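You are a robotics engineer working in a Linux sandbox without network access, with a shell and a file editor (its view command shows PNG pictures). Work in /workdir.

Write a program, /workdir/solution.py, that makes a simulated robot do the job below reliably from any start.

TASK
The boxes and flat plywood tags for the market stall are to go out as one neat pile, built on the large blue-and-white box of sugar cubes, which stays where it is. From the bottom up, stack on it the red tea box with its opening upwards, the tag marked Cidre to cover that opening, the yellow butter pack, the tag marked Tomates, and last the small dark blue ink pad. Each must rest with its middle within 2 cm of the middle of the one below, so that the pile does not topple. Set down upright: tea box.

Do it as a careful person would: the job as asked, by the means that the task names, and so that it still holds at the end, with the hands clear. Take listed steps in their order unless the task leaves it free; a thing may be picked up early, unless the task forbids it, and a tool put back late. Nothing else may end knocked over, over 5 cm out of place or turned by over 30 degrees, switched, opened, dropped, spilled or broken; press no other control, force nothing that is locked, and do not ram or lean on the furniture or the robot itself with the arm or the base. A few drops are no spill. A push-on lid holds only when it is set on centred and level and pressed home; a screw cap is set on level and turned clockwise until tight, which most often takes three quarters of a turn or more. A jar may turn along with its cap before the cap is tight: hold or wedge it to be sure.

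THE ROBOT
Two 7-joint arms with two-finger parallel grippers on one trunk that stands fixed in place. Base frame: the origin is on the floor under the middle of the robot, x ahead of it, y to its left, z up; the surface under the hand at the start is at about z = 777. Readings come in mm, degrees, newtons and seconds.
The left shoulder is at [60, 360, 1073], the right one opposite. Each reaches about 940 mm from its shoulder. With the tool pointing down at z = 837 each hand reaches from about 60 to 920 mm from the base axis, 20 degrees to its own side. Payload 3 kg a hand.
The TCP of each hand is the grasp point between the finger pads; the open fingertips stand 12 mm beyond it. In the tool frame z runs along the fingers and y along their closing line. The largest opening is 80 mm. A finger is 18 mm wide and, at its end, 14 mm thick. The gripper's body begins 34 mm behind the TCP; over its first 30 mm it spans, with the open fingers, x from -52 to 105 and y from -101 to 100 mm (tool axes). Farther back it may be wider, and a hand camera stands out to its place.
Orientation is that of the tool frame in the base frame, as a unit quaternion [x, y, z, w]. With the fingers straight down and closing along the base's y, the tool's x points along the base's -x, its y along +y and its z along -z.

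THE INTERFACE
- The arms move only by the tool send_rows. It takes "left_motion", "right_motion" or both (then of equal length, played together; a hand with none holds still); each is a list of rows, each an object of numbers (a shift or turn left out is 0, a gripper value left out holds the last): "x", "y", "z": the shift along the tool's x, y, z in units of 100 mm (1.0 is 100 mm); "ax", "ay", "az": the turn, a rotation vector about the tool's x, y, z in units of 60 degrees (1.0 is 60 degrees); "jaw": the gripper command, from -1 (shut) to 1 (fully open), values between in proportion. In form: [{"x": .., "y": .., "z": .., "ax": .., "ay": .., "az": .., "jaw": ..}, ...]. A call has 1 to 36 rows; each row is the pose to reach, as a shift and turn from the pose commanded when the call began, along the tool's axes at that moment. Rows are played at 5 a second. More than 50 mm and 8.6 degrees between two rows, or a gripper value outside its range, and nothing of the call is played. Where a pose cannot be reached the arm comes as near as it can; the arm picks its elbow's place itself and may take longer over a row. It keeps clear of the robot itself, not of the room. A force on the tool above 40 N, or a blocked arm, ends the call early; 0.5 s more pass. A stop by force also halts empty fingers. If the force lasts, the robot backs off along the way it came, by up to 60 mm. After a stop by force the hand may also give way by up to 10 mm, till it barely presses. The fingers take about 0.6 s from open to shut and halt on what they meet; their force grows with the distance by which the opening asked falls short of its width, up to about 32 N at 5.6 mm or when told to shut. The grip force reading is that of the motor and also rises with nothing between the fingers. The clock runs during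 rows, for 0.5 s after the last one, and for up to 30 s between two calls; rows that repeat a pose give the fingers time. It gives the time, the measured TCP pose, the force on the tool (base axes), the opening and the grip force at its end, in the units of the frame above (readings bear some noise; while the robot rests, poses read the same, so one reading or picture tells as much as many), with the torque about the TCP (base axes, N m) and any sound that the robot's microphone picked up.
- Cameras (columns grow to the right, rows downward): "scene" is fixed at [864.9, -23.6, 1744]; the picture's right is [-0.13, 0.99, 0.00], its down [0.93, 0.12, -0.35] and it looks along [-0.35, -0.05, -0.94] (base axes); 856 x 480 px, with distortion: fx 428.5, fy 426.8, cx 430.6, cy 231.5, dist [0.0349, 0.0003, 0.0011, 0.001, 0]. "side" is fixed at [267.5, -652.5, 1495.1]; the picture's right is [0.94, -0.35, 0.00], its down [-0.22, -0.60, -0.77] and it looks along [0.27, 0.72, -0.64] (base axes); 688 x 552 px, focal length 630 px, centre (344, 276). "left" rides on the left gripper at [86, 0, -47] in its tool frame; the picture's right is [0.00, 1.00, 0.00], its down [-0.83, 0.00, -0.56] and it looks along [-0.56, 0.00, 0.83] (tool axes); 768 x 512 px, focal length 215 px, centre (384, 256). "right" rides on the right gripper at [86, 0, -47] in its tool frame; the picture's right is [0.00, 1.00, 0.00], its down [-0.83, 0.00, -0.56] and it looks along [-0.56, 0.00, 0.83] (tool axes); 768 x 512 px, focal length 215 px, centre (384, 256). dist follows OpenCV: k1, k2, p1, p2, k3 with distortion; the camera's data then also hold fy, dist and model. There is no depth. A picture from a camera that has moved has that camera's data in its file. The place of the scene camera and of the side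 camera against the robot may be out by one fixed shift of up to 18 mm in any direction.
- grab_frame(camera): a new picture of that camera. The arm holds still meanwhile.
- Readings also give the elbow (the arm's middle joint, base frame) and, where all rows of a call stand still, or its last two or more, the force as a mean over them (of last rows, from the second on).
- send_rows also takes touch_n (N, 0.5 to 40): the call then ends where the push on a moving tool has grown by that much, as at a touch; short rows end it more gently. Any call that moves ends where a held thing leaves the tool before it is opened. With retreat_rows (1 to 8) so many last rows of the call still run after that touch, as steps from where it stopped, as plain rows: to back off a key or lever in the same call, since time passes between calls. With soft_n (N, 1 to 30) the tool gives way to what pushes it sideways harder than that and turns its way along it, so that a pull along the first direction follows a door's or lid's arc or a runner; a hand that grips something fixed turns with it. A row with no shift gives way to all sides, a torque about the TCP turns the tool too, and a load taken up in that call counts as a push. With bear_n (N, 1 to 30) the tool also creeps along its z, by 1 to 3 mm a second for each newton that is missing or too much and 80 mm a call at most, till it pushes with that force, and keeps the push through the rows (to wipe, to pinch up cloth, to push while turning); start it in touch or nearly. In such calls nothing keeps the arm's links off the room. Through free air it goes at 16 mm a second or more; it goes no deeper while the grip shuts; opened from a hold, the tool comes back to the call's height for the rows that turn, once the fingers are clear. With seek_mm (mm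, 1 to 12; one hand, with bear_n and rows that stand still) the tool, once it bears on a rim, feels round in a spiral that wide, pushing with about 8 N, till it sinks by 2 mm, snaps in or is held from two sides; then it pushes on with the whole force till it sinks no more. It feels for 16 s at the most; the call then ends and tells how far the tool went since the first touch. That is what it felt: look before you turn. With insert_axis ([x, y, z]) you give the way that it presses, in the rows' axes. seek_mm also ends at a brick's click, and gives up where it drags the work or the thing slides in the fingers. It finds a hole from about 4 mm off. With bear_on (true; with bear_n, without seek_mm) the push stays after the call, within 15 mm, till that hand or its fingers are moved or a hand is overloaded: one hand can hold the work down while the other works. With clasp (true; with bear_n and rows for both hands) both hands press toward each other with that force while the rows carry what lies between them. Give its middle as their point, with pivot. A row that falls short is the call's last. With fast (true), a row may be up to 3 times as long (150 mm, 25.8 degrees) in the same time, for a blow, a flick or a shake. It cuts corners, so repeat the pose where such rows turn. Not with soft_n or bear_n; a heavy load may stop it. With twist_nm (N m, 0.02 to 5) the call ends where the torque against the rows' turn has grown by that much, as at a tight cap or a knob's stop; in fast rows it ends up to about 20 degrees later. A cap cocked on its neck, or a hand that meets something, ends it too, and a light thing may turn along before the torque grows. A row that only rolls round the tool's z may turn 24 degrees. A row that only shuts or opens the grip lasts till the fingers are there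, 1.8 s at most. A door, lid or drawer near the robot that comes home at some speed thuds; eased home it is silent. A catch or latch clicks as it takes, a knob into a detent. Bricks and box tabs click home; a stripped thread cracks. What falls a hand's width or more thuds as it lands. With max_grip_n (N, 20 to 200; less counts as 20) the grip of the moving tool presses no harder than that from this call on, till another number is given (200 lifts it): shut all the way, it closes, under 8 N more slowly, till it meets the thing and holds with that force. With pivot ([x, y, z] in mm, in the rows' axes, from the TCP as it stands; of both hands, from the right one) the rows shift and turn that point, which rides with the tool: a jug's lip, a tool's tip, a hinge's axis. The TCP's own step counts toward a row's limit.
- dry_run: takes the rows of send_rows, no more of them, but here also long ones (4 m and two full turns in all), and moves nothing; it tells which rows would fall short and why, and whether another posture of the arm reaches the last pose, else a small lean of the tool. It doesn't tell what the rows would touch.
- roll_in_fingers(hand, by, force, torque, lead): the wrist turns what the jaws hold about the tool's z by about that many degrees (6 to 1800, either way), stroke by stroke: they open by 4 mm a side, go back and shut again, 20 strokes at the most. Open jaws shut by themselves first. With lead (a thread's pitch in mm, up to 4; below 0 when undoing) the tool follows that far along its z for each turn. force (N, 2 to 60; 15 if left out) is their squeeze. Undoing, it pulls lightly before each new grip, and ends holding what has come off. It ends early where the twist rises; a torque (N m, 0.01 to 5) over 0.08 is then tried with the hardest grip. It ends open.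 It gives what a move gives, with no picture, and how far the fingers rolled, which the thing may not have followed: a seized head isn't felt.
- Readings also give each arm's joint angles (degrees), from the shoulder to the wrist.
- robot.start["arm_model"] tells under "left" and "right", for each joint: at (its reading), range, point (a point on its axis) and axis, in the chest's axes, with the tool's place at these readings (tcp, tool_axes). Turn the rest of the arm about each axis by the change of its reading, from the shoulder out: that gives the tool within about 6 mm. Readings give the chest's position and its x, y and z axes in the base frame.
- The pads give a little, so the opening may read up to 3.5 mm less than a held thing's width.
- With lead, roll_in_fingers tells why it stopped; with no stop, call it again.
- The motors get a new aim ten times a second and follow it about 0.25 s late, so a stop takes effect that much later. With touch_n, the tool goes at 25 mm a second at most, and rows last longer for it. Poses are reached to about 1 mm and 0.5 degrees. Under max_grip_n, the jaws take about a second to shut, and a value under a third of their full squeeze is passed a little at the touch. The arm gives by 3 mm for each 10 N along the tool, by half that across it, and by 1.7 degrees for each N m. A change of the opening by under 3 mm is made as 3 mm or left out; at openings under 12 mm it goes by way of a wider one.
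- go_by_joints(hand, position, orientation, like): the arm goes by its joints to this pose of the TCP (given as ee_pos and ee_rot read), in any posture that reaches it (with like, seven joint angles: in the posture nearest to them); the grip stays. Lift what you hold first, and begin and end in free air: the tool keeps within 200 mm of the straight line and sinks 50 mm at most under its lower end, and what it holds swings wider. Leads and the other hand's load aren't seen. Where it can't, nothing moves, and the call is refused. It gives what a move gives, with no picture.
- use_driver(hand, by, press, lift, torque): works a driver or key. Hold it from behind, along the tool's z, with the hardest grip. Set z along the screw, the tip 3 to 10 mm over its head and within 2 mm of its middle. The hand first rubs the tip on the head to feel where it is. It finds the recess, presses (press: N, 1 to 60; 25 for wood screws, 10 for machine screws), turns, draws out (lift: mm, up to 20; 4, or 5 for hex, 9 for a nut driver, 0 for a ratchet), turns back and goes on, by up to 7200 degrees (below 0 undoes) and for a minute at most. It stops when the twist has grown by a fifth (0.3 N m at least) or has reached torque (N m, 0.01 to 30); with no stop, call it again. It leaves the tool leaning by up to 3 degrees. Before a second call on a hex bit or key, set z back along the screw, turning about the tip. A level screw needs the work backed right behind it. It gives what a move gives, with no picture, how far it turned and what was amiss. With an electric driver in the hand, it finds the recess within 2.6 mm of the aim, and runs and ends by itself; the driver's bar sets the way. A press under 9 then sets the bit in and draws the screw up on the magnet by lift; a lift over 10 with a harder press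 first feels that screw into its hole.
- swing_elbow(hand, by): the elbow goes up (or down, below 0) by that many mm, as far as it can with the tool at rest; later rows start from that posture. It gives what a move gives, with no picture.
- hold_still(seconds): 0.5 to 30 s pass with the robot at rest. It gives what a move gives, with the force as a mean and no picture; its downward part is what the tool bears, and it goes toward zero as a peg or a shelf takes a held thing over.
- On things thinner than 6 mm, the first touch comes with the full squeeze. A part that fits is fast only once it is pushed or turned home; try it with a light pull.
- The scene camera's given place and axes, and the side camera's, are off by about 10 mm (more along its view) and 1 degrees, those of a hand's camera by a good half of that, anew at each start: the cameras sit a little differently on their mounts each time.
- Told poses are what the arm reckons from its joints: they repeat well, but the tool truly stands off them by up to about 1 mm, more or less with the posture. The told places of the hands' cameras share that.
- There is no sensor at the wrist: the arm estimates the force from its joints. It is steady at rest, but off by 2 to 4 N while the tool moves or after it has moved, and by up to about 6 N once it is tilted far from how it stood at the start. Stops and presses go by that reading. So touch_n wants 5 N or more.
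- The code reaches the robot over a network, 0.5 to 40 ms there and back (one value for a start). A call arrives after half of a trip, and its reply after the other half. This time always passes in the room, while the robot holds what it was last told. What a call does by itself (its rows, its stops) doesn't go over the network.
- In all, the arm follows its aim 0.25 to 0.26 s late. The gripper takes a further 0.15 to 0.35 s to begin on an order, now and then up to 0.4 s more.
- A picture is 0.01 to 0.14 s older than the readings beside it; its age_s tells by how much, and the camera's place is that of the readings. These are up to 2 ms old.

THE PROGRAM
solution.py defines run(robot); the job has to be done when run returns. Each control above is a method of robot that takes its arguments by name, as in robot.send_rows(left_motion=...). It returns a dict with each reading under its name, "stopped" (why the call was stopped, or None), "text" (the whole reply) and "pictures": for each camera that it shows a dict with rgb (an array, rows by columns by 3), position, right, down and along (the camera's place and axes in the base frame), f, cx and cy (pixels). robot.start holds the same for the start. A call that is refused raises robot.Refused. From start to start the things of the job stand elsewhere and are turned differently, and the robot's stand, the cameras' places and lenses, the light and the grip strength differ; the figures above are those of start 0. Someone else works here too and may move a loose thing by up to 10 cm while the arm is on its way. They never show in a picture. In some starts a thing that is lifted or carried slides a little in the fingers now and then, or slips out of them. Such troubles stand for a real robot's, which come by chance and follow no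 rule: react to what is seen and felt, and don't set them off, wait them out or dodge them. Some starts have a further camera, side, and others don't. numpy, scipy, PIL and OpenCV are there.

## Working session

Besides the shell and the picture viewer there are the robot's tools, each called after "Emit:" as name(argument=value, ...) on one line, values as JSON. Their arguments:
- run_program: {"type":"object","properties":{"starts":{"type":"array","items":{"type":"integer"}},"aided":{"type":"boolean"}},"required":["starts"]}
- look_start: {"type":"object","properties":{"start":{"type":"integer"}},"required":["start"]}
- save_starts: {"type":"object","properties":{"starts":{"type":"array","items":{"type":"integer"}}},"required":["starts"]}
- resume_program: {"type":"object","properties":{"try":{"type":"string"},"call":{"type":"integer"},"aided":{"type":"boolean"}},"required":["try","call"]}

Start 0 reads:
time_s: 0.0
left_ee_pos: [599.4, 173.3, 1074.5]
left_ee_rot: [0.0, 1.0, 0.0, 0.001]
left_wrist_force: [0.0, 0.0, 0.0]
left_ft_torque: [0.0, 0.0, 0.0]
left_grip_width: 80.1
left_grip_force: 0.2
left_joint angles: [12.6, 3.8, 6.7, 113.4, -0.5, 62.8, 19.4]
left_elbow: [158.0, 328.0, 1383.0]
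right_ee_pos: [491.4, -233.6, 1094.1]
right_ee_rot: [0.0, 1.0, -0.001, -0.003]
right_wrist_force: [0.0, 0.0, 0.0]
right_ft_torque: [0.0, 0.0, 0.0]
right_grip_width: 80.1
right_grip_force: 0.0
right_joint angles: [7.0, -17.9, 8.7, 134.2, 2.9, 63.8, 13.9]
right_elbow: [38.9, -349.9, 1398.9]
chest position: [-0.1, -0.1, 1073.1]
chest axes: [[1.0, -0.0002, 0.0], [0.0002, 1.0, 0.0], [0.0, 0.0, 1.0]]
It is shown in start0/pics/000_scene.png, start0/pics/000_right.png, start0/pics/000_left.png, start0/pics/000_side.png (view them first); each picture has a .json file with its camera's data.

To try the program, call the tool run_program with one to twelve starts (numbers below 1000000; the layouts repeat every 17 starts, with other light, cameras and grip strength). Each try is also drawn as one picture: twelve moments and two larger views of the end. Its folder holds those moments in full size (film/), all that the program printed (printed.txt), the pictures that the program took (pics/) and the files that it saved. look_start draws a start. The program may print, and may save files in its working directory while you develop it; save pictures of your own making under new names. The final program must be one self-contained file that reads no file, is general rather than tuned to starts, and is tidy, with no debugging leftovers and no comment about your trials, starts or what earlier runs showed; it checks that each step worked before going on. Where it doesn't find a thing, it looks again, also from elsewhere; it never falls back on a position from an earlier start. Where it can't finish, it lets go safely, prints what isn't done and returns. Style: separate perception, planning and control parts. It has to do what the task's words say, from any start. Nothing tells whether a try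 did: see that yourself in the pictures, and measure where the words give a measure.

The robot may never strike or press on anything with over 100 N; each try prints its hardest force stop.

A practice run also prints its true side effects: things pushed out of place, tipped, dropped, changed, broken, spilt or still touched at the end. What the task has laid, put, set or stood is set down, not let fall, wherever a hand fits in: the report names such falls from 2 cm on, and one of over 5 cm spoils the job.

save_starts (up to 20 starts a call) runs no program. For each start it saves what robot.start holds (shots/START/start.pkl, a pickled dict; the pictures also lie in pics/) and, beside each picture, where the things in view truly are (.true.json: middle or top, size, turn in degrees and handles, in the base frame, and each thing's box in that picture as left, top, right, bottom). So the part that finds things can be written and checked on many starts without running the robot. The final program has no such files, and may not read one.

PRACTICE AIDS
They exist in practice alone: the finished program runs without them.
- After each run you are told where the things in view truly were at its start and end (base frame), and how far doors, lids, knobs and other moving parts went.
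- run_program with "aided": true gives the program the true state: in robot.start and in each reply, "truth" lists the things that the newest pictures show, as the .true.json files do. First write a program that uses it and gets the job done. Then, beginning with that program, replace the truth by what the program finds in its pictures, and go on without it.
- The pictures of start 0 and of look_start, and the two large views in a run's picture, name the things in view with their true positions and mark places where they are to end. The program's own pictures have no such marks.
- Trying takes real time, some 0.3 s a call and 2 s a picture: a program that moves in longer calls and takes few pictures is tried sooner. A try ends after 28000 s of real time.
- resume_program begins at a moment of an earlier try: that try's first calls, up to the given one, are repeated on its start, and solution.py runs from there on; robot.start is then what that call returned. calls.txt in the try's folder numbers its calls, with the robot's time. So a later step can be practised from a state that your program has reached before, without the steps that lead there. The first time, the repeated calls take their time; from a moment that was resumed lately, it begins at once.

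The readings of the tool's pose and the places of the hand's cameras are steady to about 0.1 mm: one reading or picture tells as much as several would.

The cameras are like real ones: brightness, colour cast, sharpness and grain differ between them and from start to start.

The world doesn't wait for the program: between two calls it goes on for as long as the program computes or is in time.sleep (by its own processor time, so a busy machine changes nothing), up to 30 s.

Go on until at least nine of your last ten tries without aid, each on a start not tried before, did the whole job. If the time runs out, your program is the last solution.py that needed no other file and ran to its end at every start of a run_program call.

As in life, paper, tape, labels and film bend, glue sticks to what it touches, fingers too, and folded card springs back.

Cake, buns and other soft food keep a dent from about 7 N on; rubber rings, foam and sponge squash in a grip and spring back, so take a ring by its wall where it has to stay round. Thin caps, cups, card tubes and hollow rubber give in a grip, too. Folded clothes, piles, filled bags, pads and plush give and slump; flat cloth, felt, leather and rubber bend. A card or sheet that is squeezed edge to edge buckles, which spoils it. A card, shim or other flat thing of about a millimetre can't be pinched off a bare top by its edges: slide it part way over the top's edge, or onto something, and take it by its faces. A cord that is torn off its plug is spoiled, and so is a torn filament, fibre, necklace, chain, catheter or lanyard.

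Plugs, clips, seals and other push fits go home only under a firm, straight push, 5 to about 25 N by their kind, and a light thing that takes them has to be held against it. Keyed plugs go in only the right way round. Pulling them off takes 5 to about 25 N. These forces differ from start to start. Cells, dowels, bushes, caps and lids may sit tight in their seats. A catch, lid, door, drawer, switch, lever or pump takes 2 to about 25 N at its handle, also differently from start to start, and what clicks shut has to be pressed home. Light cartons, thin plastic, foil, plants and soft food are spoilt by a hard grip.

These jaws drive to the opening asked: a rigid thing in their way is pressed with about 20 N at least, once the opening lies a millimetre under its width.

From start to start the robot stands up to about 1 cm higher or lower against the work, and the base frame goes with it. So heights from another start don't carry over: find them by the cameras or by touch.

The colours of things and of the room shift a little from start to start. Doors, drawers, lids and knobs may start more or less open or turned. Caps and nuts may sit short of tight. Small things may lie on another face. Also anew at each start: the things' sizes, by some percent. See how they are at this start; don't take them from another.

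```bash
cd /workdir; ls -laR . | head -50; cat start0/pics/*.json; nproc; free -g; python3 -V; pip list 2>/dev/null
```

```text
.:
total 16
drwxr-xr-x  4 agent agent 4096 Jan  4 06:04 .
drwxr-xr-x 22 root  root  4096 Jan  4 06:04 ..
drwxr-xr-x  2 agent agent 4096 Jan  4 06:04 pics
drwxr-xr-x  3 agent agent 4096 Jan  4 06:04 start0

./pics:
total 8
drwxr-xr-x 2 agent agent 4096 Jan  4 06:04 .
drwxr-xr-x 4 agent agent 4096 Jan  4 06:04 ..

./start0:
total 12
drwxr-xr-x 3 agent agent 4096 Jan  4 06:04 .
drwxr-xr-x 4 agent agent 4096 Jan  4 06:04 ..
drwxr-xr-x 2 agent agent 4096 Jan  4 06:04 pics

./start0/pics:
total 2224
drwxr-xr-x 2 agent agent   4096 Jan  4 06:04 .
drwxr-xr-x 3 agent agent   4096 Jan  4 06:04 ..
-rw-r--r-- 1 agent agent    194 Jan  1  1970 000_left.json
-rw-r--r-- 1 agent agent 604858 Jan  1  1970 000_left.png
-rw-r--r-- 1 agent agent    196 Jan  1  1970 000_right.json
-rw-r--r-- 1 agent agent 537289 Jan  1  1970 000_right.png
-rw-r--r-- 1 agent agent    272 Jan  1  1970 000_scene.json
-rw-r--r-- 1 agent agent 587861 Jan  1  1970 000_scene.png
-rw-r--r-- 1 agent agent    196 Jan  1  1970 000_side.json
-rw-r--r-- 1 agent agent 514975 Jan  1  1970 000_side.png
{"position": [513.3, 172.4, 1121.4], "right": [0.0009, 1.0, 0.0001], "down": [0.8263, -0.0008, 0.5633], "along": [0.5633, -0.0004, -0.8263], "f": 214.8, "cx": 384.0, "cy": 256.0, "age_s": 0.031}{"position": [405.2, -232.3, 1142.6], "right": [-0.0007, 1.0, -0.0013], "down": [0.8297, 0.0013, 0.5582], "along": [0.5582, -0.0006, -0.8297], "f": 214.8, "cx": 384.0, "cy": 256.0, "age_s": 0.045}{"position": [864.9, -23.6, 1744.0], "right": [-0.1285, 0.9917, 0.0], "down": [0.9278, 0.1202, -0.3531], "along": [-0.3502, -0.0454, -0.9356], "f": 428.5, "cx": 430.6, "cy": 231.5, "fy": 426.8, "dist": [0.0349, 0.0003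, 0.0011, 0.001, 0], "model": "radial", "age_s": 0.051}{"position": [267.5, -652.5, 1495.1], "right": [0.9378, -0.3472, 0.0], "down": [-0.2219, -0.5993, -0.7691], "along": [0.267, 0.7213, -0.6391], "f": 630.5, "cx": 344.0, "cy": 276.0, "age_s": 0.054}2
               total        used        free      shared  buff/cache   available
Mem:               3           0           3           0           0           3
Swap:              0           0           0
Python 3.13.15
```

View /workdir/start0/pics/000_scene.png

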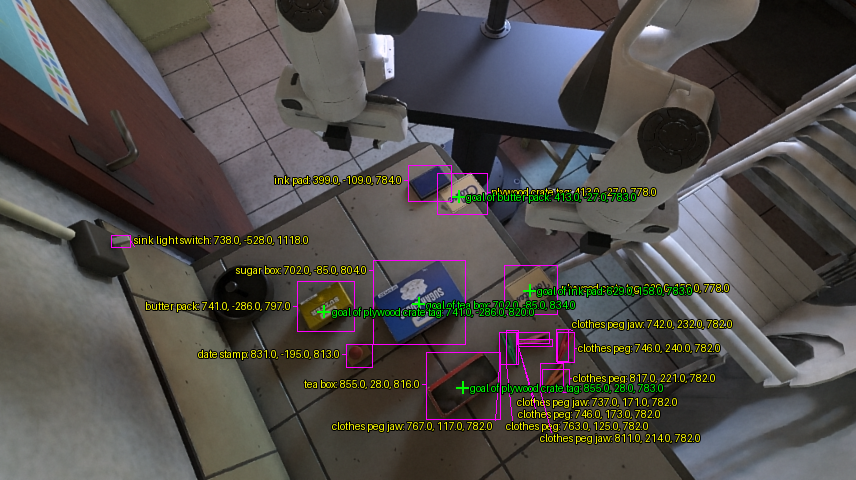

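View /workdir/start0/pics/000_right.png

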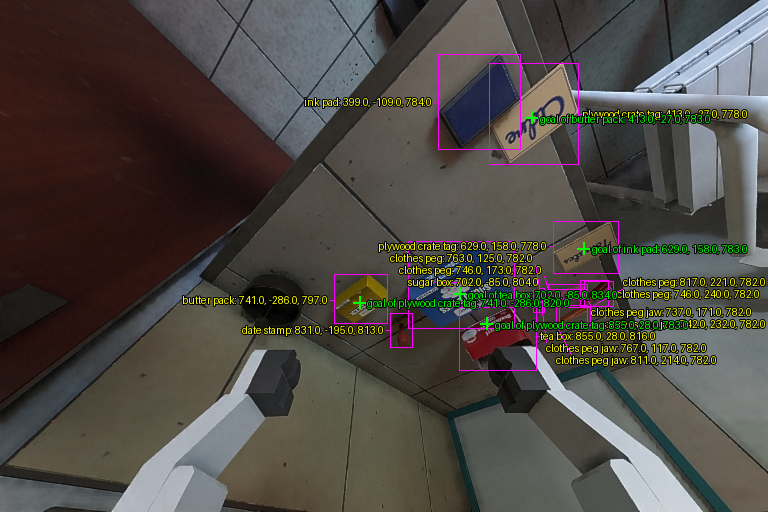

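View /workdir/start0/pics/000_left.png

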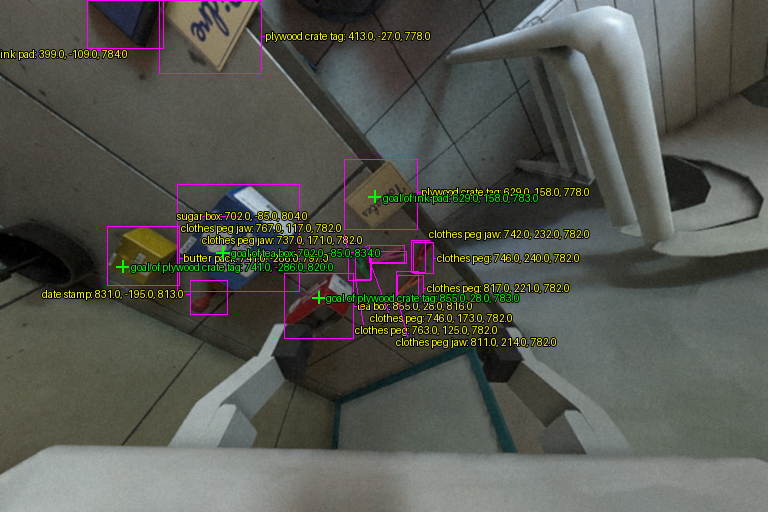

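View /workdir/start0/pics/000_side.png

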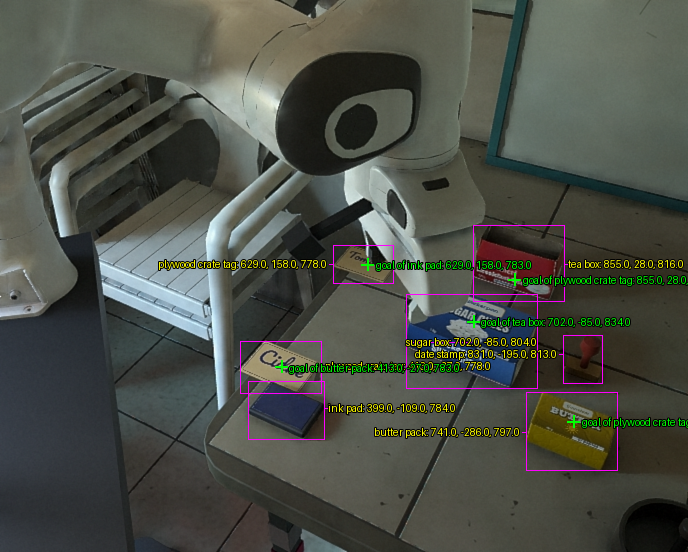

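Emit:
save_starts(starts=[0,1,2,3,4,5,6,7,8,9,10,11,12,13,14,15,16,17,18,19])

```text
shots/0: start.pkl, pics/000_scene.true.json, pics/000_right.true.json, pics/000_left.true.json, pics/000_side.true.json
shots/1: start.pkl, pics/000_scene.true.json, pics/000_right.true.json, pics/000_left.true.json, pics/000_side.true.json
shots/2: start.pkl, pics/000_scene.true.json, pics/000_right.true.json, pics/000_left.true.json, pics/000_side.true.json
shots/3: start.pkl, pics/000_scene.true.json, pics/000_right.true.json, pics/000_left.true.json, pics/000_side.true.json
shots/4: start.pkl, pics/000_scene.true.json, pics/000_right.true.json, pics/000_left.true.json, pics/000_side.true.json
shots/5: start.pkl, pics/000_scene.true.json, pics/000_right.true.json, pics/000_left.true.json, pics/000_side.true.json
shots/6: start.pkl, pics/000_scene.true.json, pics/000_right.true.json, pics/000_left.true.json, pics/000_side.true.json
shots/7: start.pkl, pics/000_scene.true.json, pics/000_right.true.json, pics/000_left.true.json, pics/000_side.true.json
shots/8: start.pkl, pics/000_scene.true.json, pics/000_right.true.json, pics/000_left.true.json, pics/000_side.true.json
shots/9: start.pkl, pics/000_scene.true.json, pics/000_right.true.json, pics/000_left.true.json, pics/000_side.true.json
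shots/10: start.pkl, pics/000_scene.true.json, pics/000_right.true.json, pics/000_left.true.json, pics/000_side.true.json
shots/11: start.pkl, pics/000_scene.true.json, pics/000_right.true.json, pics/000_left.true.json, pics/000_side.true.json
shots/12: start.pkl, pics/000_scene.true.json, pics/000_right.true.json, pics/000_left.true.json, pics/000_side.true.json
shots/13: start.pkl, pics/000_scene.true.json, pics/000_right.true.json, pics/000_left.true.json, pics/000_side.true.json
shots/14: start.pkl, pics/000_scene.true.json, pics/000_right.true.json, pics/000_left.true.json, pics/000_side.true.json
shots/15: start.pkl, pics/000_scene.true.json, pics/000_right.true.json, pics/000_left.true.json, pics/000_side.true.json
shots/16: start.pkl, pics/000_scene.true.json, pics/000_right.true.json, pics/000_left.true.json, pics/000_side.true.json
shots/17: start.pkl, pics/000_scene.true.json, pics/000_right.true.json, pics/000_left.true.json, pics/000_side.true.json
shots/18: start.pkl, pics/000_scene.true.json, pics/000_right.true.json, pics/000_left.true.json, pics/000_side.true.json
shots/19: start.pkl, pics/000_scene.true.json, pics/000_right.true.json, pics/000_left.true.json, pics/000_side.true.json
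```

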